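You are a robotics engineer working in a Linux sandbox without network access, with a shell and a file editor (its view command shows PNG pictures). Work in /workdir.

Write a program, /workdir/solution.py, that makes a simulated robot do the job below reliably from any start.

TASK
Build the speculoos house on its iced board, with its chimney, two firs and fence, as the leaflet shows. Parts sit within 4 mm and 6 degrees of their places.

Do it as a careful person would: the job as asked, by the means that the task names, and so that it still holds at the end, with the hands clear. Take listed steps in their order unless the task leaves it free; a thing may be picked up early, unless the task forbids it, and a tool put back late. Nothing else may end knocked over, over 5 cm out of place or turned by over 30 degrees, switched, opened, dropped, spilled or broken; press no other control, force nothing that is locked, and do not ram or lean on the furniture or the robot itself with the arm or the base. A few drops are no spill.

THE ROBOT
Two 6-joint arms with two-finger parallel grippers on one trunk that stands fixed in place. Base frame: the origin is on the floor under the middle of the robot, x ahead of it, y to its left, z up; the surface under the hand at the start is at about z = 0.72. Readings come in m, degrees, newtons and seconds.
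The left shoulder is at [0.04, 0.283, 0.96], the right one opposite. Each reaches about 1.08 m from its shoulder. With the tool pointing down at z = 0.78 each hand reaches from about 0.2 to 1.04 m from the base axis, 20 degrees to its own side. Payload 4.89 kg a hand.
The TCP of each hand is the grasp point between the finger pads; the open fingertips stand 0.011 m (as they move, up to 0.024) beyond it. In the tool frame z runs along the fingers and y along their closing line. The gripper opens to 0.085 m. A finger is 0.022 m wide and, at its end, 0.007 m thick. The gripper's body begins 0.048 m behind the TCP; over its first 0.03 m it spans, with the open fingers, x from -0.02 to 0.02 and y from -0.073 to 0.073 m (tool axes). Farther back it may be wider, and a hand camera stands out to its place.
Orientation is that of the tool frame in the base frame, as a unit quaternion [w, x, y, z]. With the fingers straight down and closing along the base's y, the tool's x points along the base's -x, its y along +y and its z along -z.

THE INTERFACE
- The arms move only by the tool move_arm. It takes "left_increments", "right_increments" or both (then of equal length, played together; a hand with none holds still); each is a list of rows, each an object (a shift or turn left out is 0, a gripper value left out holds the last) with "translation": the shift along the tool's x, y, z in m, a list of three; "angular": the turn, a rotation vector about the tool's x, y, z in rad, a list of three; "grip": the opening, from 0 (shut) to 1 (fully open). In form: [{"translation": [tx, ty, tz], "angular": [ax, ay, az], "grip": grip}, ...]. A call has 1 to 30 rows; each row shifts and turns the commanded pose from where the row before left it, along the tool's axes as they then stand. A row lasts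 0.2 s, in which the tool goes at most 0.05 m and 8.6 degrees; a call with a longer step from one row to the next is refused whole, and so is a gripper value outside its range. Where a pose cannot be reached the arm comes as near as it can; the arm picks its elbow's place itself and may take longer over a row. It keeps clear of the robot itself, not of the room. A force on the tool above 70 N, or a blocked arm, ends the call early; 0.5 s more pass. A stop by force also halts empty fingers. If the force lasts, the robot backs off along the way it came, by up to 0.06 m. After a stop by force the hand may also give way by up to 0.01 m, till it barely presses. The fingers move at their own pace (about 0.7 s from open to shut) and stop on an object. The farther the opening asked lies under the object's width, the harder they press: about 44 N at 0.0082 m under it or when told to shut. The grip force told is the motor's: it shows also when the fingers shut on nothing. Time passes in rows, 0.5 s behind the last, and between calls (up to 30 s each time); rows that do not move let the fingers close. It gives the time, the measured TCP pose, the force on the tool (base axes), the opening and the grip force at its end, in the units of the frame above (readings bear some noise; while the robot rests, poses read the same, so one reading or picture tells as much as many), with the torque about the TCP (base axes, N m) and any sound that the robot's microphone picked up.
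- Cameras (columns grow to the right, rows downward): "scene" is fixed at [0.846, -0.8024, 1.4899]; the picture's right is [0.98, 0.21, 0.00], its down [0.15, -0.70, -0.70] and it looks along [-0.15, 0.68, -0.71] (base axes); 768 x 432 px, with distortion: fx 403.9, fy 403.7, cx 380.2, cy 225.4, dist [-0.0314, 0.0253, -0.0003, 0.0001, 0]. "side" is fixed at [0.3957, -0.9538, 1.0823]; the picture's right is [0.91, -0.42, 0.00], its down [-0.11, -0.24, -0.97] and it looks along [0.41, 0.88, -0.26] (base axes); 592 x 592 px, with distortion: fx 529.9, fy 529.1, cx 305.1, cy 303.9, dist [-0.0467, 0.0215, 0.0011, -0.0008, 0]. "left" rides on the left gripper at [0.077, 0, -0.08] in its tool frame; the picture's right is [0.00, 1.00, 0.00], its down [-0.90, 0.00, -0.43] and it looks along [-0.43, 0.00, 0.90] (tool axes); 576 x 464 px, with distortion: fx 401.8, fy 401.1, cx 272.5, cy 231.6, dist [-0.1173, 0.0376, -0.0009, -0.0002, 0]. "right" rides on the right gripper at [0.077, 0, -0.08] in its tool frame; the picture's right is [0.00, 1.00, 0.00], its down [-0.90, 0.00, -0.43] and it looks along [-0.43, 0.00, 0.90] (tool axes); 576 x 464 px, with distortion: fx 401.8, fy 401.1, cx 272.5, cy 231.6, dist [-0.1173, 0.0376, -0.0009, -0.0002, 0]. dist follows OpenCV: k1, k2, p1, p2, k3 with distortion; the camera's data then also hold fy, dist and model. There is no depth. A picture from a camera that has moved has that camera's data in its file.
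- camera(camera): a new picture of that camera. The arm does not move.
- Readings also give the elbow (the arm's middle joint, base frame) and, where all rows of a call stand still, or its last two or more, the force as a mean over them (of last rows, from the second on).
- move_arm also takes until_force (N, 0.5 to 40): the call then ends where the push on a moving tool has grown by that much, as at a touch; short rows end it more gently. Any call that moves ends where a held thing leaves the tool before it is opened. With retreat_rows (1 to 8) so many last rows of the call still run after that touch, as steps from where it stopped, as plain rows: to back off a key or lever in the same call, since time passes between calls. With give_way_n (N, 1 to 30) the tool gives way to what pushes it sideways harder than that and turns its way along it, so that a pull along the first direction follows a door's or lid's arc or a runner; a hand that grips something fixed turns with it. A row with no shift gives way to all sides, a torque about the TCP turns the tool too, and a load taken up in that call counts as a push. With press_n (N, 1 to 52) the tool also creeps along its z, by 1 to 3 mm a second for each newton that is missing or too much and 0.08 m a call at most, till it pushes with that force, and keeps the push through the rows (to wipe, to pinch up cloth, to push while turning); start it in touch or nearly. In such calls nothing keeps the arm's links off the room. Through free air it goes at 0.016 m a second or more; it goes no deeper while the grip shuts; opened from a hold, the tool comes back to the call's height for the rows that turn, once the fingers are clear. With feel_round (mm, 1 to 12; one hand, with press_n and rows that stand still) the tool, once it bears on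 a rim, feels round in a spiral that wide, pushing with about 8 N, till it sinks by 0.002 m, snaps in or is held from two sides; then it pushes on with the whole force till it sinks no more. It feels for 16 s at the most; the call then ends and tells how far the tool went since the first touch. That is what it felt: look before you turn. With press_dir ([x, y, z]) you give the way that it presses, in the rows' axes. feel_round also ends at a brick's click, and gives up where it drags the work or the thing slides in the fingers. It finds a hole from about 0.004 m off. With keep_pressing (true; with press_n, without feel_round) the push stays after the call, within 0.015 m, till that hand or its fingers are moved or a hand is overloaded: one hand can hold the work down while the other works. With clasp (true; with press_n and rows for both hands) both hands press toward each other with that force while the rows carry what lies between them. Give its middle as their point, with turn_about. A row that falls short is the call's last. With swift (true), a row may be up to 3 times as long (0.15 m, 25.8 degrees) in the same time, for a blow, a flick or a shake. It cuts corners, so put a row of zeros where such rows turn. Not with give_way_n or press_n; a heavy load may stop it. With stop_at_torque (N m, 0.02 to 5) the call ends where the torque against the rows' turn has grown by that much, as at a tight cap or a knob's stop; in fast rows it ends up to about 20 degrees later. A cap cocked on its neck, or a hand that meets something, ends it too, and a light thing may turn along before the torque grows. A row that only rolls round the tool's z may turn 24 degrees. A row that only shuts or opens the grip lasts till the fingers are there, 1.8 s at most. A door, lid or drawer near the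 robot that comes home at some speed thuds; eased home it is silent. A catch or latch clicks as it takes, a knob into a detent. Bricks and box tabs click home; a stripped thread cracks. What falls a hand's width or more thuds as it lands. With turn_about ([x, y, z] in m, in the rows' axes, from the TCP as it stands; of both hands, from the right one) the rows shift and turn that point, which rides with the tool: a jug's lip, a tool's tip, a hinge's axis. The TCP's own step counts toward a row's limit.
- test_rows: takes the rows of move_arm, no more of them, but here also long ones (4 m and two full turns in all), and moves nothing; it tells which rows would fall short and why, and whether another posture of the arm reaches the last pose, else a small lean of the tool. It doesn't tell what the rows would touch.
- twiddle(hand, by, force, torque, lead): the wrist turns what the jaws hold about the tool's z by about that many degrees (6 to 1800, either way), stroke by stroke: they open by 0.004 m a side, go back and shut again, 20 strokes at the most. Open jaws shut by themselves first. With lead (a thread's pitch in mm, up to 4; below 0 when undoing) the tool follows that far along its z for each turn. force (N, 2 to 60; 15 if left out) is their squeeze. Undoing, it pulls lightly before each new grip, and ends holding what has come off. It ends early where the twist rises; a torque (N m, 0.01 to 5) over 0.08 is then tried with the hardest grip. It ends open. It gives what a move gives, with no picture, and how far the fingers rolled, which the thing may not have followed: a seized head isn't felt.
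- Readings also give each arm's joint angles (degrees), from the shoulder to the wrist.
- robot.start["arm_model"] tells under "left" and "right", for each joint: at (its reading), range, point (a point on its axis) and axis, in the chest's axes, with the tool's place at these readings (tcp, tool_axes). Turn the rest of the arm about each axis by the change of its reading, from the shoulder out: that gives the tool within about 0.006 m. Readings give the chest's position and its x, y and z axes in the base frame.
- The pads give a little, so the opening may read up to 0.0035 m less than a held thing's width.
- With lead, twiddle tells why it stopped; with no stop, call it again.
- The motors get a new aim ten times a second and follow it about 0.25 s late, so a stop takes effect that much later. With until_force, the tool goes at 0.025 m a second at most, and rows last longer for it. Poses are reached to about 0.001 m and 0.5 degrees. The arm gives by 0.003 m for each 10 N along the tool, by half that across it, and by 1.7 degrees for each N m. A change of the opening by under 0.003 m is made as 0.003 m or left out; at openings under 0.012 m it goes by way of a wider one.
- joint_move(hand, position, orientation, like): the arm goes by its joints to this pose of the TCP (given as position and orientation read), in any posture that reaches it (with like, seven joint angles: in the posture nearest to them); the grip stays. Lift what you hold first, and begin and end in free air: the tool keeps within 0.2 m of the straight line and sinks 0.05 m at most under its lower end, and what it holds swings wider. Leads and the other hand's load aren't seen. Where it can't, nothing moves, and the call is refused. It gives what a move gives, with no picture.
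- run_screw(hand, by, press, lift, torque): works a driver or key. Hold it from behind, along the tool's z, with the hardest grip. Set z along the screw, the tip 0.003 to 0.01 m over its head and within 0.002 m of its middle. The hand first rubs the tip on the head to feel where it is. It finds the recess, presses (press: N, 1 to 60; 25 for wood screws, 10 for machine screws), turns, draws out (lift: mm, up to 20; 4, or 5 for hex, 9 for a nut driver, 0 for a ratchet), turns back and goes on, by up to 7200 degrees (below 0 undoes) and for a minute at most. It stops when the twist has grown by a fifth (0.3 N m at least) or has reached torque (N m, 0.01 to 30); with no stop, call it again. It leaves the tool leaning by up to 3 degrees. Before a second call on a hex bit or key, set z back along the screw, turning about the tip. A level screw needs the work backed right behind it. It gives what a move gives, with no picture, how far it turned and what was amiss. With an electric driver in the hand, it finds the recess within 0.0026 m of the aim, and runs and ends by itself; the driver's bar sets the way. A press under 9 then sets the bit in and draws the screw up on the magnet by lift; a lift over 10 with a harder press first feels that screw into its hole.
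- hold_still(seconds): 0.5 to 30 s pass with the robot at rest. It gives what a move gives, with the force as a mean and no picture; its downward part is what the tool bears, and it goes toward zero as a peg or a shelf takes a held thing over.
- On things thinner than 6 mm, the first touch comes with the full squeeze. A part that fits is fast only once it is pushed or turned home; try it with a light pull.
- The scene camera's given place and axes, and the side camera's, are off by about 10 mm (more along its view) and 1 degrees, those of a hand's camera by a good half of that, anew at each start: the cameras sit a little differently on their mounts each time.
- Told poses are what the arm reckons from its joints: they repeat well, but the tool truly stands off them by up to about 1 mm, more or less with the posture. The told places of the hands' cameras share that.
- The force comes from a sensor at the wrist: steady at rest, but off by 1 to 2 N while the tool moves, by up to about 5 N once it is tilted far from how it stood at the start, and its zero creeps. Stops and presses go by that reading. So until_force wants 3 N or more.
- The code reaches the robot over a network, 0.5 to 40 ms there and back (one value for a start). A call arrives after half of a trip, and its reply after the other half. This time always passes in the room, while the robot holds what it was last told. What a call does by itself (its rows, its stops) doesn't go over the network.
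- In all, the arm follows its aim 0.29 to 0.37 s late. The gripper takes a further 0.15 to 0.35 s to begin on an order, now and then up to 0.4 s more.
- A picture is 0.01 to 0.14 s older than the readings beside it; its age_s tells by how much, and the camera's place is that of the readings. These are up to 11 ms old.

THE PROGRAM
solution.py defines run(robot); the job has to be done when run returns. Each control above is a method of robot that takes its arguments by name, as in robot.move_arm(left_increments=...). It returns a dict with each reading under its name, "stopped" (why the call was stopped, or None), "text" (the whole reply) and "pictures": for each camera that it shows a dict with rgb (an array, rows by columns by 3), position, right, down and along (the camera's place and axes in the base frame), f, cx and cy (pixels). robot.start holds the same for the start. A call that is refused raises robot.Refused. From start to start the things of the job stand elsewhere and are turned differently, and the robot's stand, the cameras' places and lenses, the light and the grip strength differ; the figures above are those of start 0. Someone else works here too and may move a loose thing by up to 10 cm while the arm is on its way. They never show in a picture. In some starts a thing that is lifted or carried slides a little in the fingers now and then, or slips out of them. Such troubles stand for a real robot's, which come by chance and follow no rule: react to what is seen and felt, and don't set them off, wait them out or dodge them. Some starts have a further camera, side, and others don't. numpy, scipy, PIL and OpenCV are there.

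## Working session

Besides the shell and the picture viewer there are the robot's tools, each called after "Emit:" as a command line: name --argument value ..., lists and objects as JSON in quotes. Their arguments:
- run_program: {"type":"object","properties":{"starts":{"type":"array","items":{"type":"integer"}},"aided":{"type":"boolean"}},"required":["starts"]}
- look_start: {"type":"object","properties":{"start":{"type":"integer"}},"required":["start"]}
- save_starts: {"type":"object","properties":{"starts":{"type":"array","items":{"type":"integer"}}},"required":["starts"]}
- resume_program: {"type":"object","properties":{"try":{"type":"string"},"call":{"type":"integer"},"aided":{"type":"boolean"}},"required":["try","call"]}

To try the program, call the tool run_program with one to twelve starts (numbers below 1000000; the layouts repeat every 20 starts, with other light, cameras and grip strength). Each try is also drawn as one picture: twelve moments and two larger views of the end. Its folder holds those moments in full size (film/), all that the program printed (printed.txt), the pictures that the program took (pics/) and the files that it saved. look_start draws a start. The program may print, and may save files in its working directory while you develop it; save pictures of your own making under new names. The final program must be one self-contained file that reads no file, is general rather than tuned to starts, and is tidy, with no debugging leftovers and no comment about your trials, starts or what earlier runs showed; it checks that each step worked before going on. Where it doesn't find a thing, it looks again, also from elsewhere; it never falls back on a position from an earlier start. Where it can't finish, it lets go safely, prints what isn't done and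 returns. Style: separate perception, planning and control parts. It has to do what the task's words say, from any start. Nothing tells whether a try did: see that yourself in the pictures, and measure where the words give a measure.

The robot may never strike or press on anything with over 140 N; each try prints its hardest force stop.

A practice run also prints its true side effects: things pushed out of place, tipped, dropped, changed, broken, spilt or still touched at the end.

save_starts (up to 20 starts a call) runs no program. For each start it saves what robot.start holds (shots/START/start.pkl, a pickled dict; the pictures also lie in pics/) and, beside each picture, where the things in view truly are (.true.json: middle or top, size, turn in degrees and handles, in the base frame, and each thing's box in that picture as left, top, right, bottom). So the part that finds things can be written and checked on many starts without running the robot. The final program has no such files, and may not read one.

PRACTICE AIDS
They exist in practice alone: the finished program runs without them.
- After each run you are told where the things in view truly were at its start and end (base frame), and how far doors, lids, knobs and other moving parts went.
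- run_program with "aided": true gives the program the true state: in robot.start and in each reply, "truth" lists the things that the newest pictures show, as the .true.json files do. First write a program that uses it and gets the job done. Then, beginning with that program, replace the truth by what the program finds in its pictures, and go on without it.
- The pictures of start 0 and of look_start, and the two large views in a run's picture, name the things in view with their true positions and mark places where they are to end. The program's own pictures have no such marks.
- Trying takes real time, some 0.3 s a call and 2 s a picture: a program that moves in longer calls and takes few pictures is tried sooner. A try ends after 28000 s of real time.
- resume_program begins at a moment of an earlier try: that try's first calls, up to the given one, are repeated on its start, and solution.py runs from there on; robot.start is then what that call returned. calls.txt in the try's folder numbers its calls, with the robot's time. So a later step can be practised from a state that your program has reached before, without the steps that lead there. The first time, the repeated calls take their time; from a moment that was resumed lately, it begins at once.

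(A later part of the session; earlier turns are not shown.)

```bash
cd /workdir && sed -n '/TAKE/,$p' runs/013_start105/trace.txt | cut -c1-150 | grep -v "fit board" | head -150
```

```text
  82.6 TAKE door gable left [722.6 166.3 729. ] y-90.1 t[-0. -0.] spot [  0.   0. 100.] lean 0
  97.1    fit door gable [16] [0.6 0.7 0.1] [-0.  0. -0.] 0.93 265 
  99.1    fit door gable [17] [-0.3 -0.1  0.1] [-0.  -0.   0.1] 0.93 184 
  99.1    fit door gable [16, 17] [0.2 0.  0.1] [-0.  0. -0.] 0.91 437 
 105.4    felt False off [ 0.  -0.4 -0. ] dF [ 0.4 -0.5  0.2] sq 0.0
 108.0    grip True 6.8 mm 9.4 N
 108.0    fit HELD door gable [18] [ 0.  -0.3  0.8] [-0.  -0.4 -0.1] 0.89 117 
 108.0    fit HELD door gable [18] [-0.1 -0.4  0. ] [-0.  -0.  -0.1] 0.87 115 
 109.4    TRUE in hand door gable [ 1.2 -0.2 -0.6 -0.1  0.3]
 113.8    TRUE in hand door gable [ 1.6 -0.   3.1  0.6 -0.5]
 116.7    fit HELD door gable [19] [-0.9  0.2 -2.9] [ 0.  -0.7 -0.1] 0.94 134 
 116.7    fit HELD door gable [19] [-0.1  0.1 -0. ] [-0.   0.  -0.1] 0.86 101 
 118.8    fit HELD door gable [20] [ 0.5  0.  -4.5] [-0.  -2.  -0.1] 0.91 134 
 118.8    fit HELD door gable [20] [-0.   0.1 -0. ] [-0.   0.  -0.1] 0.86 99 
 126.2    stop nded pose now lies on the row's line, as far along as the tool got
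 128.2    felt True off [ 0.7 -0.2  6.8] dF [1.7 0.  0.8] sq 9.5
 131.1    lean [-1.5  0.2 -2.9]
 136.2    stop ded pose now lies on the row's line, as far along as the tool got
 138.3    felt True off [-0.3  0.1  6.7] dF [ 0.8 -0.3  1.4] sq 9.2
 141.2    lean [-1.5 -0.4 -3.3]
 146.0    stop ded pose now lies on the row's line, as far along as the tool got
 147.0    felt True off [-0.6 -0.6  6.4] dF [0.2 0.5 0.7] sq 9.3
 149.9    lean [-0.1  0.1 -3.4]
 154.8    stop ded pose now lies on the row's line, as far along as the tool got
 156.9    felt True off [0.6 0.3 6.7] dF [1.1 0.4 1.6] sq 9.6
 159.8    lean [-1.6  0.2 -4. ]
 163.8    stop ded pose now lies on the row's line, as far along as the tool got
 165.9    felt True off [-0.1  0.   6.5] dF [1.6 0.6 1.4] sq 9.5
 169.9    lean [-2.3  0.9 -5.2]
 173.7    stop ded pose now lies on the row's line, as far along as the tool got
 174.7    felt True off [0.1 0.3 6.4] dF [-0.1 -0.3  0.9] sq 10.1
 177.6    lean [-0.  -0.  -3.4]
 182.5    stop ded pose now lies on the row's line, as far along as the tool got
 184.6    felt True off [-0.3  0.1  6.5] dF [1.9 0.5 1.4] sq 10.1
 187.5    lean [-1.7  0.3 -4.6]
 190.4 SETBACK Setback the door gable did not go in
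 190.4 PUT BACK
 192.6    felt False off [-0.3  0.2 -0.1] dF [ 0.9 -0.4 -0.1] sq 10.1
 208.6    stop nded pose now lies on the row's line, as far along as the tool got
 209.6    felt True off [ 0.5 -1.1 13. ] dF [0.2 0.3 0.7] sq 9.8
 212.4 TAKE door gable left [723.5 165.8 729.1] y-90.3 t[-0.   0.1] spot [  0.   0. 100.] lean 0
 216.2    fit door gable [21] [ 0.5 -0.6  0.1] [-0.   0.  -0.3] 0.86 242 
 218.4    fit door gable [22] [0.7 0.4 0.1] [-0.  -0.   0.1] 0.84 206 
 218.4    fit door gable [21, 22] [-0.5 -0.1  0.2] [-0.  0. -0.] 0.83 437 
 223.6    felt False off [-0.6 -0.7 -0.2] dF [1.  0.3 0.2] sq 0.1
 226.7    grip True 5.7 mm 31.6 N
 226.7    fit HELD door gable [23] [-0.2 -0.3  1.9] [-0.  -0.1 -0.1] 0.92 120 
 226.7    fit HELD door gable [23] [ 0.  -0.4  0. ] [-0.  -0.  -0.2] 0.89 113 
 228.0    TRUE in hand door gable [-0.1 -0.4  0.4 -0.2 -0.3]
 232.5    TRUE in hand door gable [ 0.2 -0.4  5.4  0.7 -0.2]
 235.4    fit HELD door gable [24] [-1.2  0.  -2.7] [-0.  -0.2 -0.2] 0.72 96 
 235.4    fit HELD door gable [24] [-0.1  0.1 -0. ] [-0.   0.  -0.1] 0.60 72 
 237.4    fit HELD door gable [25] [-0.7 -0.4 -2.8] [-0.  -0.7 -0.2] 0.75 99 
 237.4    fit HELD door gable [25] [-0.1 -0.  -0. ] [-0.  0. -0.] 0.59 72 
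 242.2    stop nded pose now lies on the row's line, as far along as the tool got
 243.2    felt True off [ 0.4 -0.1  8.4] dF [ 0.1 -0.3  0.4] sq 31.4
 246.1    lean [-1.9  0.2 -3.1]
 251.2    stop ded pose now lies on the row's line, as far along as the tool got
 253.3    felt True off [-0.2  0.2  8.3] dF [-0.1  0.3  1.1] sq 31.5
 256.2    lean [-0.4  0.3 -4.3]
 261.4    stop ded pose now lies on the row's line, as far along as the tool got
 263.4    felt True off [0.2 0.2 8.8] dF [ 1.3 -0.4  1. ] sq 30.9
 266.3    lean [-1.5  0.6 -3.9]
 270.4    stop ded pose now lies on the row's line, as far along as the tool got
 272.4    felt True off [-0.2 -0.2  8.5] dF [0.6 1.2 2.2] sq 31.7
 275.3    lean [-1.3  0.2 -5.3]
 279.2    stop ded pose now lies on the row's line, as far along as the tool got
 280.2    felt True off [-0.3 -0.5  8.4] dF [0.2 0.  0.5] sq 31.0
 283.1    lean [-0.6 -0.4 -3.2]
 288.1    stop ded pose now lies on the row's line, as far along as the tool got
 289.1    felt True off [0.4 0.1 8.8] dF [0.1 0.1 0.6] sq 31.1
 293.0    lean [-1.4  0.2 -4.2]
 297.3    stop ded pose now lies on the row's line, as far along as the tool got
 299.4    felt True off [-0.2 -0.2  8.4] dF [1.  0.7 1.5] sq 30.9
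 303.3    lean [-0.9  0.3 -4.5]
 306.2 SETBACK Setback the door gable did not go in
 306.2 PUT BACK
 308.1    felt False off [ 0.4 -0.1  0.1] dF [ 0.2 -0.2 -0.2] sq 30.6
 321.9    stop nded pose now lies on the row's line, as far along as the tool got
 323.0    felt True off [ 0.5  0.1 15. ] dF [0.2 0.4 0.7] sq 31.4
 325.8 TAKE door gable left [722.5 165.1 729.2] y-90.6 t[-0.  -0.1] spot [  0.   0. 100.] lean 0
 329.3    fit door gable [26] [0.4 0.4 0. ] [ 0.   0.  -0.4] 0.83 225 
 331.3    fit door gable [27] [ 0.  -0.3  0.1] [-0.  -0.  -0.2] 0.91 216 
 331.3    fit door gable [26, 27] [-0.1  0.   0.2] [-0. -0.  0.] 0.83 423 
 336.8    felt False off [-0.1 -0.1 -0.6] dF [-0.3 -0.1 -0.2] sq 0.0
 342.2    grip True 5.2 mm 37.8 N
 342.2    fit HELD door gable [28] [ 3.8 -0.4 -2.4] [-0.  -4.4  0. ] 0.75 64 
 342.2    fit HELD door gable [28] [-0.  -0.3  0. ] [-0.  -0.  -0.2] 0.77 94 
 343.6    TRUE in hand door gable [ 0.3 -0.1  0.1 -0.3  0.5]
 351.0    fit HELD door gable [29] [-2.2  0.2  2.3] [-0.  -0.2 -0.1] 0.70 85 
 351.0    fit HELD door gable [29] [-0.  -0.2 -0. ] [-0.  -0.  -0.3] 0.88 98 
 353.0    fit HELD door gable [30] [-1.4  0.4  1.7] [-0.  -0.4 -0.1] 0.69 87 
 353.0    fit HELD door gable [30] [-0.   0.2 -0. ] [-0.  -0.  -0.2] 0.59 64 
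 358.5    stop nded pose now lies on the row's line, as far along as the tool got
 360.6    felt True off [0.4 0.9 3.6] dF [ 0.7 -0.3  0.3] sq 36.7
 364.5    fit door gable [31] [-1.8 -0.6  0. ] [-0.  -0.  -0.2] 0.84 190 
 364.5 PLACED
 364.5 TAKE window gable left [772.7 166.3 729. ] y-90.1 t[-0.  0.] spot [  0.   0. 100.] lean 0
 372.4    fit window gable [32] [0.8 0.7 0.1] [ 0. -0. -0.] 0.91 250 
 374.6    fit window gable [33] [-0.7  0.2  0.1] [-0.  -0.   0.1] 0.80 200 
 374.6    fit window gable [32, 33] [ 0.6 -0.1 -0. ] [-0.  0. -0.] 0.83 428 
 380.0    felt False off [-0.4  0.  -1.1] dF [-0.3  0.2  0.5] sq 0.1
 382.7    grip True 6.8 mm 9.0 N
 382.7    fit HELD window gable [34] [-0.1 -0.4  0.8] [ 0.  -0.3 -0.1] 0.81 105 
 382.7    fit HELD window gable [34] [-0.1 -0.4  0. ] [ 0.  -0.  -0.1] 0.81 105 
 384.0    TRUE in hand window gable [ 0.4  0.1 18.5 -0.  -0.5]
 391.5    fit HELD window gable [35] [ 2.8  0.2 -9.8] [-0.  -4.2 -0.1] 0.91 136 
 391.5    fit HELD window gable [35] [-0.   0.4 -0. ] [ 0.   0.  -0.2] 0.67 83 
 394.6    fit HELD window gable [36] [  2.3   0.3 -10. ] [ 0.  -3.7 -0.1] 0.82 124 
 394.6    fit HELD window gable [36] [-0.   0.5 -0. ] [ 0.   0.  -0.2] 0.61 73 
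 401.2    TRUE in hand window gable [-1.5 -0.2  9.8  0.6 -0. ]
 401.2    stop ded pose now lies on the row's line, as far along as the tool got
 403.3    felt True off [-1.5 -0.6 13.8] dF [-4.   0.  -9.5] sq 9.4
 405.1    lean [ 4.4 -0.2  8.4]
 409.2    stop ded pose now lies on the row's line, as far along as the tool got
 411.3    felt True off [-0.3  0.1 12.8] dF [0.5 0.7 0.9] sq 9.6
 414.2    lean [-0.4  0.6 -3.3]
 418.2    stop ded pose now lies on the row's line, as far along as the tool got
 420.2    felt True off [-0.1 -0.2 12.8] dF [1.3 0.6 1.2] sq 9.2
 423.1    lean [-2.2  0.1 -2.8]
 428.1    stop ded pose now lies on the row's line, as far along as the tool got
 430.1    felt True off [-0.2  0.3 13.2] dF [0.6 0.2 0. ] sq 8.8
 433.0    lean [-1.1  0.4 -3.6]
 438.0    stop ded pose now lies on the row's line, as far along as the tool got
 440.0    felt True off [-0.1 -0.1 13.4] dF [2.1 0.6 1.8] sq 9.0
 442.9    lean [-1.6  0.3 -3.7]
 443.7    TRUE in hand window gable [-2.2 -1.1  8.6  2.7 -0.3]
 446.6    stop ded pose now lies on the row's line, as far along as the tool got
 447.7    felt True off [ 0.3 -0.1 13.8] dF [ 0.2 -0.3  0.7] sq 9.0
 450.6    lean [-1.8 -0.1 -4.1]
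 455.5    stop ded pose now lies on the row's line, as far along as the tool got
 457.6    felt True off [-0.1  0.3 14.2] dF [1.7 0.3 0.9] sq 9.2
 460.5    lean [-1.   0.5 -4.3]
 463.4 SETBACK Setback the window gable did not go in
 463.4 PUT BACK
 465.2    felt False off [-0.1  0.1 -0.1] dF [-0.6  0.2  0. ] sq 9.1
 469.7    TRUE in hand window gable [-4.1 -0.6  8.3  2.8 -0.5]
 477.6    stop nded pose now lies on the row's line, as far along as the tool got
 479.6    felt True off [-0.5  0.  21.5] dF [ 0.6 -0.5 -0.2] sq 9.8
 482.5 TAKE window gable left [773.1 165.7 729. ] y-90.4 t[-0. -0.] spot [  0.   0. 100.] lean 0
 486.2    fit window gable [37] [ 5.6 -0.9  0. ] [0. 0. 0.] 0.87 225 
 488.4    fit window gable [38] [0.6 0.5 0.1] [-0.  -0.   0.1] 0.88 172 
 488.4    fit window gable [37, 38] [-0.5 -0.1  0.2] [-0. -0. -0.] 0.86 392 
 493.6    felt False off [ 0.  -0.1 -0. ] dF [0.5 0.9 0.1] sq 0.1
 496.2    grip True 6.8 mm 8.6 N
 496.2    fit HELD window gable [39] [ 0.6 -0.2  0.3] [ 0.  -0.3 -0.1] 0.82 103 
 496.2    fit HELD window gable [39] [ 0.2 -0.3  0. ] [ 0.  -0.  -0.2] 0.81 103 
 497.6    TRUE in hand window gable [ 0.1  0.5 -0.2  0.9 -0.4]
 500.6    !! heard: thud
 500.6    stop stopped in row 5 (left hand): the held thing left the tool; the commanded pose is now the measured one
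```

```bash
cd /workdir && sed -n '/TAKE/,$p' runs/013_start111/trace.txt | cut -c1-200 | tail -32; for s in 101 102 103 104 105 107 109 111 113 117 118; do echo "== $s: $(grep -E ' grip ' runs/013_start$s/trace.txt | awk '{printf "%s/%s ", $4,$6}')"; done
```

```text
 171.0    TRUE in hand window gable [ 0.9 -0.8  1.6  1.9 -0.2]
 171.0    stop nded pose now lies on the row's line, as far along as the tool got
 172.1    felt True off [ 0.  -0.2 12.1] dF [-0.1  0.8  0.3] sq 7.2
 176.0    lean [-0.  -0.4 -3.9]
 181.8    stop nded pose now lies on the row's line, as far along as the tool got
 183.9    felt True off [ 0.2 -0.1  9.5] dF [ 0.4  0.9 -0.3] sq 6.9
 187.9    lean [ 0.1  0.8 -3.7]
 193.7    TRUE in hand window gable [-0.9 -0.7 -1.   3.9 -0.2]
 193.7    stop nded pose now lies on the row's line, as far along as the tool got
 195.7    felt True off [ 0.2 -0.3  6.6] dF [-0.4  0.1  0.2] sq 6.9
 198.7    lean [-0.8 -0.3 -2.6]
 202.1    stop nded pose now lies on the row's line, as far along as the tool got
 204.2    felt True off [ 0.  -0.1  4.8] dF [-0.3 -0.2  0.5] sq 6.5
 207.1    fit window gable [27] [ 0.9 -0.   0. ] [-0.   0.  -0.7] 0.76 96 
 207.1 PLACED
 216.7 TAKE side wall right [722.7 212.3 729. ] y-85.1 t[ 0. -0.] spot [ 0.  0. 58.] lean 10
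 228.3    fit side wall [28] [-2.1 -0.7  0. ] [-0.   0.   0.3] 0.94 242 
 230.5    fit side wall [29] [-0.3 -0.   0. ] [-0.  0. -1.] 0.72 117 
 230.5    fit side wall [28, 29] [0.7 0.5 0.1] [-0.   0.   1.1] 0.89 401 
 236.9    felt False off [0.4 0.6 0. ] dF [ 0.5 -0.3  0.4] sq 0.0
 239.8    grip True 6.8 mm 5.8 N
 239.8    fit HELD side wall [30] [ 1.4 -0.4  6.1] [-0.   0.9 -0. ] 0.60 61 
 239.8    fit HELD side wall [30] [-0.  -0.3  0. ] [-0.  -0.  -0.1] 0.59 57 
 241.2    TRUE in hand side wall [ 0.9  0.1 -0.1 -0.2 -0.2]
 243.1    !! heard: thud
 243.1    stop stopped in row 5 (right hand): the held thing left the tool; the commanded pose is now the measured one
 244.1 SETBACK Setback the right hand was stopped: stopped in row 5 (right hand): the held thing left the tool; the commanded pose is now the measured one
 244.1 PUT BACK
 246.0    felt False off [-0.3  0.  -0.3] dF [ 0.6 -0.1  0. ] sq 0.0
 248.5 SETBACK LOST the side wall fell
 249.6 TRUTH [('biscuit side wall', [0.773, 0.217, 0.767], -85.0, 0), ('biscuit side wall', [0.718, 0.209, 0.767], -85.0, 11)] hand [722.9 211.6 835.7] y-84.8 t[-9.7 -0.3]
Not done: the side wall fell
== 101: 6.7/6.3 5.6/31.5 6.7/9.2 6.1/25.9 23.7/11.0 23.7/10.3 21.6/11.0 6.7/8.9 6.7/5.7 5.6/31.8 6.7/9.5 6.7/6.3 6.7/6.8 
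== 102: 6.6/7.4 6.6/8.9 6.6/9.5 6.6/9.5 23.4/11.0 23.4/14.0 21.7/14.0 6.6/6.6 5.9/32.8 6.6/10.2 5.9/33.1 6.6/9.1 6.6/8.6 
== 103: 6.9/10.4 6.9/8.2 6.9/7.2 6.9/6.1 6.9/7.4 23.8/8.7 23.8/9.4 21.5/9.2 6.9/7.2 6.9/5.7 6.9/5.5 6.9/7.4 6.3/25.4 6.9/7.5 
== 104: 6.8/9.9 6.0/40.7 6.8/11.1 6.8/7.2 
== 105: 6.8/9.4 5.7/31.6 5.2/37.8 6.8/9.0 6.8/8.6 
== 107: 6.9/24.2 6.9/7.3 6.9/7.3 6.9/6.9 6.9/7.0 25.1/16.7 25.7/16.6 25.7/17.0 
== 109: 6.0/30.9 6.8/8.9 6.0/30.1 6.8/9.4 23.6/13.6 23.6/15.1 23.6/13.7 35.2/12.3 6.4/31.6 6.8/8.9 6.0/29.8 6.8/9.5 6.4/31.0 6.8/9.2 
== 111: 6.5/22.3 6.8/6.4 6.8/5.8 
== 113: 6.8/10.1 6.8/12.5 6.8/11.5 6.4/42.6 23.5/19.5 23.5/19.2 21.6/20.6 21.6/17.2 6.8/12.3 6.4/42.5 
== 117: 6.8/5.0 6.8/4.4 7.2/6.9 6.8/4.9 25.6/12.0 23.7/7.3 
== 118: 6.7/10.3 6.7/12.2 5.5/39.5 6.7/11.1 23.2/17.2 23.2/18.8 
```

```bash
cd /workdir && tail -8 runs/013_start105/trace.txt | cut -c1-250; ls runs/013_start105/pics | tail -5; ls runs/013_start111/pics | tail -4; cat lg.py; cat mont.py
```

```text
 500.6    !! heard: thud
 500.6    stop stopped in row 5 (left hand): the held thing left the tool; the commanded pose is now the measured one
 502.7 SETBACK Setback the left hand was stopped: stopped in row 5 (left hand): the held thing left the tool; the commanded pose is now the measured one
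 502.7 PUT BACK
 504.5    felt False off [-0.1  0.2  0.4] dF [ 0.1 -0.1 -0.2] sq 0.1
 508.4 SETBACK LOST the window gable fell
 509.5 TRUTH [('window gable', [0.753, 0.114, 0.791], -77.0, 0)] hand [773.2 159.9 879. ] y89.2 t[ 0.3 -0. ]
Not done: the window gable fell
437_left.png
448_left.json
448_left.png
449_scene.json
449_scene.png
210_right.json
210_right.png
211_scene.json
211_scene.png
from dbg import *
import os
class Run:
    def __init__(s,n):
        s.dir=sorted(glob.glob(f'/workdir/runs/{n}*' if isinstance(n,str) else f'/workdir/runs/{n:03d}_*'))[0]
        s.log=pickle.load(open(s.dir+'/log.pkl','rb'))
        s.files=[f for f in sorted(glob.glob(s.dir+'/pics/*.png'),key=lambda f:int(os.path.basename(f).split('_')[0])) if not os.path.basename(f).startswith('000_')]
        s.cams={}
    def view(s,i,final=False):
        e=s.log[i]; cam=Camera(); cam.cast=e['cast']; cam.mount=e['mount']
        if final:
            last=[x for x in s.log if x['hand']==e['hand']][-1]
            cam=s.cams.setdefault(e['hand'],cam); cam.mount=last['mount']; cam.cast=last['cast']
        T=e['told']; pic=dict(rgb=np.array(Image.open(s.files[i]).convert('RGB')),right=T[:3,0],down=T[:3,1],along=T[:3,2],position=T[:3,3],f=e['focal'][0],fy=e['focal'][1],cx=e['centre'][0],cy=e['centre'][1],dist=e['dist'])
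        v=View(pic,cam,e['tool'],e['opening']); v.number=i; return v
    def things(s,i):
        W=[]
        for k,p,seat in s.log[i]['things']:
            t=Thing(k,p); t.seat=seat; W.append(t)
        return W
    def held(s,i):
        h=s.log[i]['held']; return h and Thing(h[0],s.log[i]['tool']@h[1])
    def truth(s,i): return [Thing(NAMES[t['name']],tpose(t)) for t in s.log[i]['truth'] or [] if t['name'] in NAMES]
def tile(ims,cols,name):
    h,w=ims[0].shape[:2]; ims=list(ims)+[np.zeros_like(ims[0])]*(-len(ims)%cols)
    Image.fromarray(np.vstack([np.hstack(ims[i:i+cols]) for i in range(0,len(ims),cols)])).save('/workdir/v/'+name+'.png')
if __name__=='__main__':
    import sys
    r=Run(sys.argv[1]); ids=[int(a) for a in sys.argv[2:]]
    ims=[]
    for i in ids:
        im=np.clip(r.view(i).rgb,0,255).astype(np.uint8).copy(); cv2.putText(im,str(i),(5,20),0,.7,(255,0,255),2); ims.append(im)
    tile(ims,min(3,len(ims)),'a')
import sys
from PIL import Image
out,cols,scale=sys.argv[1],int(sys.argv[2]),float(sys.argv[3])
ims=[Image.open(f).convert('RGB') for f in sys.argv[4:]]
ims=[i.resize((int(i.size[0]*scale),int(i.size[1]*scale)),Image.LANCZOS) for i in ims]
W=max(i.size[0] for i in ims);H=max(i.size[1] for i in ims)
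o=Image.new('RGB',(W*cols,H*((len(ims)+cols-1)//cols)))
for k,i in enumerate(ims): o.paste(i,((k%cols)*W,(k//cols)*H))
o.save(out)
```

```bash
cd /workdir && cat src/00_head.py src/10_geometry.py src/20_kit.py
```

```text
"""Builds the speculoos house on its iced board, in the order of the leaflet.

The file has five parts: geometry (solids and the drawings of the kit), perception (finding and measuring things
with the hand cameras), planning (reach, clearance, grasps and paths), control (guarded moves and grips) and the job.
Lengths are in metres, except in the drawings, which are in millimetres.
"""
import itertools
from collections import namedtuple
from functools import cached_property, lru_cache

import cv2
import numpy as np
from scipy.spatial.transform import Rotation

MM = 1e-3
UP = np.array([0.0, 0.0, 1.0])
HANDS = ("left", "right")


# ======================================================================================================================
# Geometry
# ======================================================================================================================

def frame(rotation=np.eye(3), position=(0, 0, 0)):
    pose = np.eye(4)
    pose[:3, :3], pose[:3, 3] = rotation, position
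    return pose


def shift(vector):
    return frame(position=vector)


def mm(x=0.0, y=0.0, z=0.0):
    """A shift given in millimetres."""
    return shift((x * MM, y * MM, z * MM))


def turn(axis, degrees):
    c, s = np.cos(np.radians(degrees)), np.sin(np.radians(degrees))
    i, j = {"x": (1, 2), "y": (2, 0), "z": (0, 1)}[axis]
    pose = np.eye(4)
    pose[i, i], pose[i, j], pose[j, i], pose[j, j] = c, -s, s, c
    return pose


def inverse(pose):
    return frame(pose[:3, :3].T, -pose[:3, :3].T @ pose[:3, 3])


def apply(pose, points):
    return points @ pose[:3, :3].T + pose[:3, 3]


def twist(step):
    """The pose given by a shift and a rotation vector."""
    return frame(Rotation.from_rotvec(step[3:6]).as_matrix(), step[:3])


def untwist(pose):
    return np.r_[pose[:3, 3], Rotation.from_matrix(pose[:3, :3]).as_rotvec()]


def apart(a, b):
    """Distance and angle (degrees) between two poses."""
    step = untwist(inverse(a) @ b)
    return np.linalg.norm(step[:3]), np.degrees(np.linalg.norm(step[3:]))


def raised(pose, height):
    return shift(UP * height) @ pose


def heading(pose):
    return np.degrees(np.arctan2(pose[1, 0], pose[0, 0]))


def levelled(pose, level):
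    """A pose stood upright at a height."""
    return shift((*pose[:2, 3], level)) @ turn("z", heading(pose))


def swung(pose, pivot, rotation):
    """A pose turned about a point by a rotation vector, both in the base frame."""
    return shift(pivot) @ twist(np.r_[0, 0, 0, rotation]) @ shift(-pivot) @ pose


def line(start, end, stride):
    """Poses on the straight way to another pose, at most a stride (m) and 8 degrees apart."""
    step = untwist(inverse(start) @ end)
    count = int(np.ceil(max(np.linalg.norm(step[:3]) / stride, np.degrees(np.linalg.norm(step[3:])) / 8, 1) - 1e-6))
    return [start @ twist(step * (i + 1) / count) for i in range(count)]


def unit(vectors):
    return vectors / (np.linalg.norm(vectors, axis=-1, keepdims=True) + 1e-12)


def mirrored(half):
    """A whole outline from its right half, which runs upward."""
    return list(half) + [(-x, z) for x, z in reversed(half) if x]


def oblong(x0, x1, z0, z1):
    return [(x1, z0), (x1, z1), (x0, z1), (x0, z0)]


def counter_clockwise(drawn):
    """A drawn outline (mm) in metres, running counter-clockwise."""
    outline = np.array(drawn, float) * MM
    following = np.roll(outline, -1, axis=0)
    return outline[::-1] if np.sum(outline[:, 0] * following[:, 1] - outline[:, 1] * following[:, 0]) < 0 else outline


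def along_outline(outline, spacing):
    """Points along a closed counter-clockwise outline, with the outward normal at each."""
    points, normals = [], []
    for a, b in zip(outline, np.roll(outline, -1, axis=0)):
        count = max(1, int(round(np.linalg.norm(b - a) / spacing)))
        points.append(a + np.outer((np.arange(count) + 0.5) / count, b - a))
        normals.append(np.tile(unit(np.array([b[1] - a[1], a[0] - b[0]])), (count, 1)))
    return np.concatenate(points), np.concatenate(normals)


def lifted(flat, y):
    """Points of the x-z plane as points in space."""
    return np.column_stack([flat[:, 0], np.broadcast_to(y, len(flat)), flat[:, 1]])


class Prism:
    """An outline in the x-z plane (mm), drawn out along y, at a place in its body's frame.

    It has a colour only if its edges stand out in pictures.
    """

    def __init__(self, outline, thickness, colour=None, place=np.eye(4)):
        self.outline = outline = counter_clockwise(outline)
        self.half, self.colour, self.place, self.from_body = thickness * MM / 2, colour, place, inverse(place)
        (x0, z0), (x1, z1) = outline.min(0), outline.max(0)
        self.low, self.high = np.array([x0, -self.half, z0]), np.array([x1, self.half, z1])
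        self.is_box = len(outline) == 4 and len(np.unique(outline[:, 0])) == len(np.unique(outline[:, 1])) == 2
        if not self.is_box:
            self.cell = 0.25 * MM
            self.origin = outline.min(0) - 4 * MM
            size = np.ceil((outline.max(0) + 4 * MM - self.origin) / self.cell).astype(int) + 1
            mask = np.zeros(size[::-1], np.uint8)
            cv2.fillPoly(mask, [np.round((outline - self.origin) / self.cell * 16).astype(np.int32)], 1, shift=4)
            outer, inner = (cv2.distanceTransform(m, cv2.DIST_L2, cv2.DIST_MASK_PRECISE) for m in (1 - mask, mask))
            self.field = (outer - inner + mask) * self.cell

    def local_distance(self, points):
        """Signed distance from points in the prism's own frame."""
        if self.is_box:
            beyond = np.maximum(self.low - points, points - self.high)
            return np.linalg.norm(np.maximum(beyond, 0), axis=-1) + np.minimum(beyond.max(-1), 0)
        cells = (points[..., ::2] - self.origin) / self.cell
        kept = np.clip(cells, 0, np.array(self.field.shape[::-1]) - 1)
        index = np.round(kept).astype(int)
        flat = self.field[index[..., 1], index[..., 0]] + np.linalg.norm(cells - kept, axis=-1) * self.cell
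        across = np.abs(points[..., 1]) - self.half
        return np.hypot(np.maximum(flat, 0), np.maximum(across, 0)) + np.minimum(np.maximum(flat, across), 0)

    def hides(self, eye, points, margin):
        """Which points (body frame) the prism, grown by a margin, hides from an eye."""
        eye, points = apply(self.from_body, eye), apply(self.from_body, points)
        rays = points - eye
        rays[np.abs(rays) < 1e-9] = 1e-9
        ends = (self.low - margin - eye) / rays, (self.high + margin - eye) / rays
        enter = np.maximum(np.minimum(*ends).max(1), 0)
        leave = np.minimum(np.maximum(*ends).min(1), 1 - 1.5 * MM / np.linalg.norm(rays, axis=1))
        hit = enter < leave
        if not self.is_box and hit.any():
            steps = enter[hit, None] + (leave - enter)[hit, None] * np.linspace(0.02, 0.98, 20)
            hit[hit] = self.local_distance(eye + rays[hit, None] * steps[..., None]).min(1) < margin + 1e-6
        return hit

    def edges(self, spacing):
        """Points on the edges (body frame), each with the normals of the two faces that meet there."""
        flat, normals = along_outline(self.outline, spacing)
        rows = [(lifted(flat, side * self.half), lifted(normals, 0), np.tile([0.0, side, 0.0], (len(flat), 1)))
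                for side in (-1, 1)]
        sides = along_outline(self.outline, 1.0)[1]
        count = max(3, int(round(4 * self.half / spacing)))
        ys = ((np.arange(count) + 0.5) / count * 2 - 1) * self.half * 0.85
        for corner, before, after in zip(self.outline, np.roll(sides, 1, axis=0), sides):
            if before[0] * after[1] - before[1] * after[0] > 0.3:
                rows.append(tuple(lifted(np.tile(v, (count, 1)), y) for v, y in ((corner, ys), (before, 0), (after, 0))))
        points, first, second = (np.concatenate(column) for column in zip(*rows))
        return apply(self.place, points), first @ self.place[:3, :3].T, second @ self.place[:3, :3].T

    def faces(self, spacing, inset=0.0):
        """Points spread over the faces (body frame), with their normals."""
        def spread(low, high):
            count = max(1, int(round((high - low) / spacing)))
            return low + (np.arange(count) + 0.5) / count * (high - low)
        grid = np.array(list(itertools.product(spread(self.low[0], self.high[0]), spread(self.low[2], self.high[2]))))
        grid = grid[self.local_distance(lifted(grid, 0)) < -min(inset, 0.9 * self.half)]
        rim, normals = along_outline(self.outline, spacing)
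        rows = [(lifted(grid, side * self.half), np.tile([0.0, side, 0.0], (len(grid), 1))) for side in (-1, 1)]
        rows += [(lifted(rim, y), lifted(normals, 0)) for y in spread(-self.half, self.half)]
        points, normals = (np.concatenate(column) for column in zip(*rows))
        return apply(self.place, points), normals @ self.place[:3, :3].T


def block(x, y, z, colour=None):
    """A box, given by its three ranges in millimetres."""
    return Prism(oblong(*x, *z), y[1] - y[0], colour, mm(y=(y[0] + y[1]) / 2))


class Shape:
    """A rigid body: prisms, and flat patches on them.

    A patch is an outline, a colour and a place at which it faces -y. One without colour is a gap in the biscuit's brown.
    """

    def __init__(self, prisms, patches=()):
        self.prisms, self.patches = prisms, patches
        corners = np.concatenate([apply(p.place, lifted(p.outline, side * p.half)) for p in prisms for side in (-1, 1)])
        self.corners, self.low, self.high = corners, corners.min(0), corners.max(0)
        self.middle, self.radius = (self.low + self.high) / 2, np.linalg.norm(self.high - self.low) / 2

    @lru_cache(maxsize=None)
    def hull_points(self, spacing=4 * MM):
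        """Points all over the surface, for clearance checks."""
        return np.concatenate([self.corners] + [p.edges(spacing)[0] for p in self.prisms]
                              + [p.faces(2 * spacing)[0] for p in self.prisms])

    def distance(self, points, limit=0.03):
        """The least distance from any of the points (body frame), or the limit."""
        points = points[np.all((points > self.low - limit) & (points < self.high + limit), axis=1)]
        if not len(points):
            return limit
        return min(limit, self.distances(points).min())

    def distances(self, points):
        return np.min([p.local_distance(apply(p.from_body, points)) for p in self.prisms], axis=0)

    def hides(self, eye, points, margin):
        hidden = np.zeros(len(points), bool)
        for prism in self.prisms:
            hidden |= prism.hides(eye, points, margin)
        return hidden


class Thing:
    """A shape at a pose in the base frame.

    One that stands upright on something flat has a level: the height of its origin. A part that is built in has a
    seat: its pose in the board's frame.
    """

    def __init__(self, kind, pose, shape=None, level=None):
        self.kind, self.shape, self.pose, self.level, self.seat = kind, shape or SHAPES[kind], pose, level, None

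    @property
    def centre(self):
        return apply(self.pose, self.shape.middle)


# The kit. Upright parts have their origin in the middle of their foot, x along them and z up. A roof half has its
# origin under its middle and x toward its eave. The board and the racks have theirs in the middle of their tops.

PLATE = 7.0
PITCH = 42.0
BOARD_HEIGHT, RACK_HEIGHT = 12.0, 9.0
KNOB_X, KNOB_WIDTH, KNOB_TOP = 12.0, 24.0, 25.0
HOOK_CORNER = (65.7, 64.3)
FACING_UP = turn("x", -90)
LEAFLET_FACE = turn("y", 27.8) @ turn("z", -90)


def plate(half_outline, patches):
    """A flat biscuit with the same patches on both faces."""
    both = [(outline, colour, turn("z", angle) @ mm(y=-PLATE / 2)) for outline, colour in patches for angle in (0, 180)]
    return Shape([Prism(mirrored(half_outline), PLATE, "biscuit")], both)


def window(half_width, low, high):
    return oblong(-half_width, half_width, low, high), None


def rails(x, y, half_length, height):
    return [block((x - half_length, x + half_length), (y + side * 6.5 - 2.5, y + side * 6.5 + 2.5), (0, height))
            for side in (-1, 1)]


def board_shape():
    prisms = [block((-160, 160), (-105, 105), (-BOARD_HEIGHT, 0))]
    for x, y, rail, stop in ((0, -12, 33, 61), (0, 68, 33, 61), (62, -78, 36, 37), (-62, -78, 36, 37)):
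        prisms += rails(x, y, rail, 11)
        prisms += [block((x + s * (stop + 2.5) - 2.5, x + s * (stop + 2.5) + 2.5), (y - 9, y + 9), (0, 11))
                   for s in (-1, 1)]
    for x, y in FIR_SOCKETS:
        prisms.append(block((x - 22, x + 22), (y - 14, y + 14), (0, 11)))
    ring = np.array([(np.cos(a), np.sin(a)) for a in np.radians(np.arange(0, 360, 30))]) * 6.0
    sweets = [(ring + (x, y), colour, mm(z=0.6) @ FACING_UP) for x, y, colour in SWEETS]
    return Shape(prisms, [(oblong(-159.8, 159.8, -104.8, 104.8), "white", mm(z=-0.5) @ FACING_UP)] + sweets)


def rack_shape(width, slots):
    prisms = [block((-width / 2, width / 2), (-135, 135), (-RACK_HEIGHT, 0), "wood")]
    for kind, x, y, half_length in slots:
        prisms += rails(x, y, half_length, 14)
    return Shape(prisms)


FIR_SOCKETS = ((118, 30), (-118, 0))
SWEETS = ((3, -34, "red"), (-3, -51, "yellow"), (3, -68, "green"), (-3, -85, "red"))
RACK_SLOTS = {
    "wall rack": (("fence", -46, -100, 34), ("fence", 46, -100, 34), ("side wall", 0, -45, 60), ("side wall", 0, 5, 60),
                  ("door gable", 0, 55, 60), ("window gable", 0, 105, 60)),
    "roof rack": (("forked fir", -55, -50, 20), ("forked fir", -55, 0, 20),
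                  ("pointed fir", -55, 50, 20), ("pointed fir", -55, 100, 20)),
}
GABLE = [(58.5, 0), (60, 1.5), (60, 40.5), (76.3, 62.6), (76.5, 66), (71.9, 70.1), HOOK_CORNER, (48.6, 79.7),
         (47, 76.8), (47, 36), (39, 36), (39, 85.3), (37.3, 89.9), (0, 123.5)]
FIR = [(14, 0), (15.5, 1.5), (15.5, 13.6), (32, 15.8), (18, 37.2), (25.6, 37.3), (13, 58.5), (17.7, 58.7)]
NEEDLES = [([(side * x, z) for x, z in outline], "green") for side in (-1, 1) for outline in (
    [(8, 18.5), (25.3, 18.5), (14, 35), (8, 35)], [(8, 40.3), (20.3, 40.3), (10, 56), (8, 56)])]
DOOR = mirrored([(15, 9), (15, 40), (13.9, 45.7), (10.6, 50.6), (5.7, 53.9), (0, 55)])

SHAPES = {
    "board": board_shape(),
    "wall rack": rack_shape(190, RACK_SLOTS["wall rack"]),
    "roof rack": rack_shape(220, RACK_SLOTS["roof rack"]),
    "leaflet": Shape([Prism([(0, 0), (190, 0), (190, 100), (140, 266)], 420)],
                     [(oblong(-210, 210, 1, 298), "white", LEAFLET_FACE)]),
    "door gable": plate(GABLE, [(DOOR, None), window(8.7, 73.6, 91.6)]),
    "window gable": plate(GABLE, [window(18.6, 24.3, 53.7)]),
    "side wall": plate([(34.5, 0), (36, 2.5), (36, 37), (44, 37), (44, 2.5), (45.5, 0), (56, 0), (56, 77)],
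                       [window(18.3, 28, 55.3)]),
    "fence": plate([(34.5, 0), (36, 1.5), (36, 30), (27, 40), (18, 30), (9, 40), (0, 30)], []),
    "forked fir": plate(FIR + [(8, 74), (5.5, 74), (4, 71.5), (4, 35)], NEEDLES),
    "pointed fir": plate([(4, 36.2), (4, 2.5), (5.5, 0)] + FIR + [(0, 88)], NEEDLES),
    "roof": Shape([block((-43.5, 43.5), (-58, 58), (0, PLATE), "biscuit"),
                   block((KNOB_X - 12, KNOB_X + 12), (-12, 12), (PLATE, KNOB_TOP), "pink")]),
    "chimney": Shape([Prism(mirrored([(0, 14.6), (16.2, 0), (18, 0), (18, 40)]), 22, "biscuit"),
                      block((-18, 18), (-11, 11), (40, 44), "white")]),
}

BLOCKS = ("roof", "chimney")

HOUSE = mm(y=28)
ROOF_PLACE = mm(HOOK_CORNER[0], 0, HOOK_CORNER[1]) @ turn("y", PITCH) @ mm(x=-43.5)
STEPS = (
    ("door gable", [mm(y=-12)]),
    ("window gable", [mm(y=68)]),
    ("side wall", [HOUSE @ mm(x=side * 43) @ turn("z", 90) for side in (-1, 1)]),
    ("roof", [HOUSE @ turn("z", angle) @ ROOF_PLACE for angle in (0, 180)]),
    ("chimney", [HOUSE @ mm(z=118.3)]),
    ("forked fir", [mm(x, y) for x, y in FIR_SOCKETS]),
    ("pointed fir", [mm(x, y) @ turn("z", 90) for x, y in FIR_SOCKETS]),
    ("fence", [mm(side * 62, -78) for side in (-1, 1)]),
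)
PARTS = [kind for kind, _ in STEPS]


# The hand, in the tool's frame.

POINTING_DOWN = turn("y", 180)
CAMERA_MOUNT = frame(np.array([[0, 1, 0], [-0.9026, 0, -0.4305], [-0.4305, 0, 0.9026]]).T, (0.077, 0, -0.08))
FULL_OPENING = 85.0


def finger_reach(opening):
    """How far the fingertips stand beyond the TCP at an opening (both mm)."""
    return 24.3 - 13.3 * (max(opening - 15, 0) / 70) ** 2.3


@lru_cache(maxsize=None)
def hand_shape(opening):
    """The gripper with its camera at an opening (mm)."""
    inner, tip = opening / 2, finger_reach(opening)
    knuckle_y, knuckle_z = np.interp(opening, (7, 25, 85), (63, 66, 69)), np.interp(opening, (7, 25, 85), (-67, -71, -88))
    finger = [(inner + 6, tip - 6), (inner + 13.5, tip - 6), (inner + 13.5, tip - 38), (inner + 6, tip - 38)]
    link = [(inner, tip - 38), (inner + 15, tip - 39), (inner + 30, tip - 45), (knuckle_y, knuckle_z + 3),
            (knuckle_y - 2, knuckle_z - 7), (40, -90), (5, -82), (6, -65)]
    pad = [(11, tip - 38), (11, tip - 4), (9.5, tip - 1.2), (7, tip)]
    prisms = [Prism(mirrored([(43, -100), (43, -78), (22, -48)]), 40, None, turn("z", 90)),
              block((-55, -30), (-19, 19), (-123, -83)),
              Prism([(63, -93), (83, -83), (98, -107), (77, -116), (36, -128), (36, -114), (68, -103)], 30),
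              Prism([(39 * np.cos(a), 39 * np.sin(a)) for a in np.radians(np.arange(0, 360, 30))], 110, None,
                    mm(z=-155) @ turn("x", 90))]
    for side in (90, -90):
        prisms += [Prism(finger, 15, None, turn("z", side)), Prism(link, 32, None, turn("z", side)),
                   Prism(mirrored(pad), 7, None, mm(y=np.sign(side) * (inner + 3.5)))]
    return Shape(prisms)
```

```bash
cd /workdir && python3 mont.py v/a.png 2 1 runs/013_start105/pics/448_left.png runs/013_start105/pics/449_scene.png runs/013_start111/pics/210_right.png runs/013_start111/pics/211_scene.png
```

```text
(no output)
```

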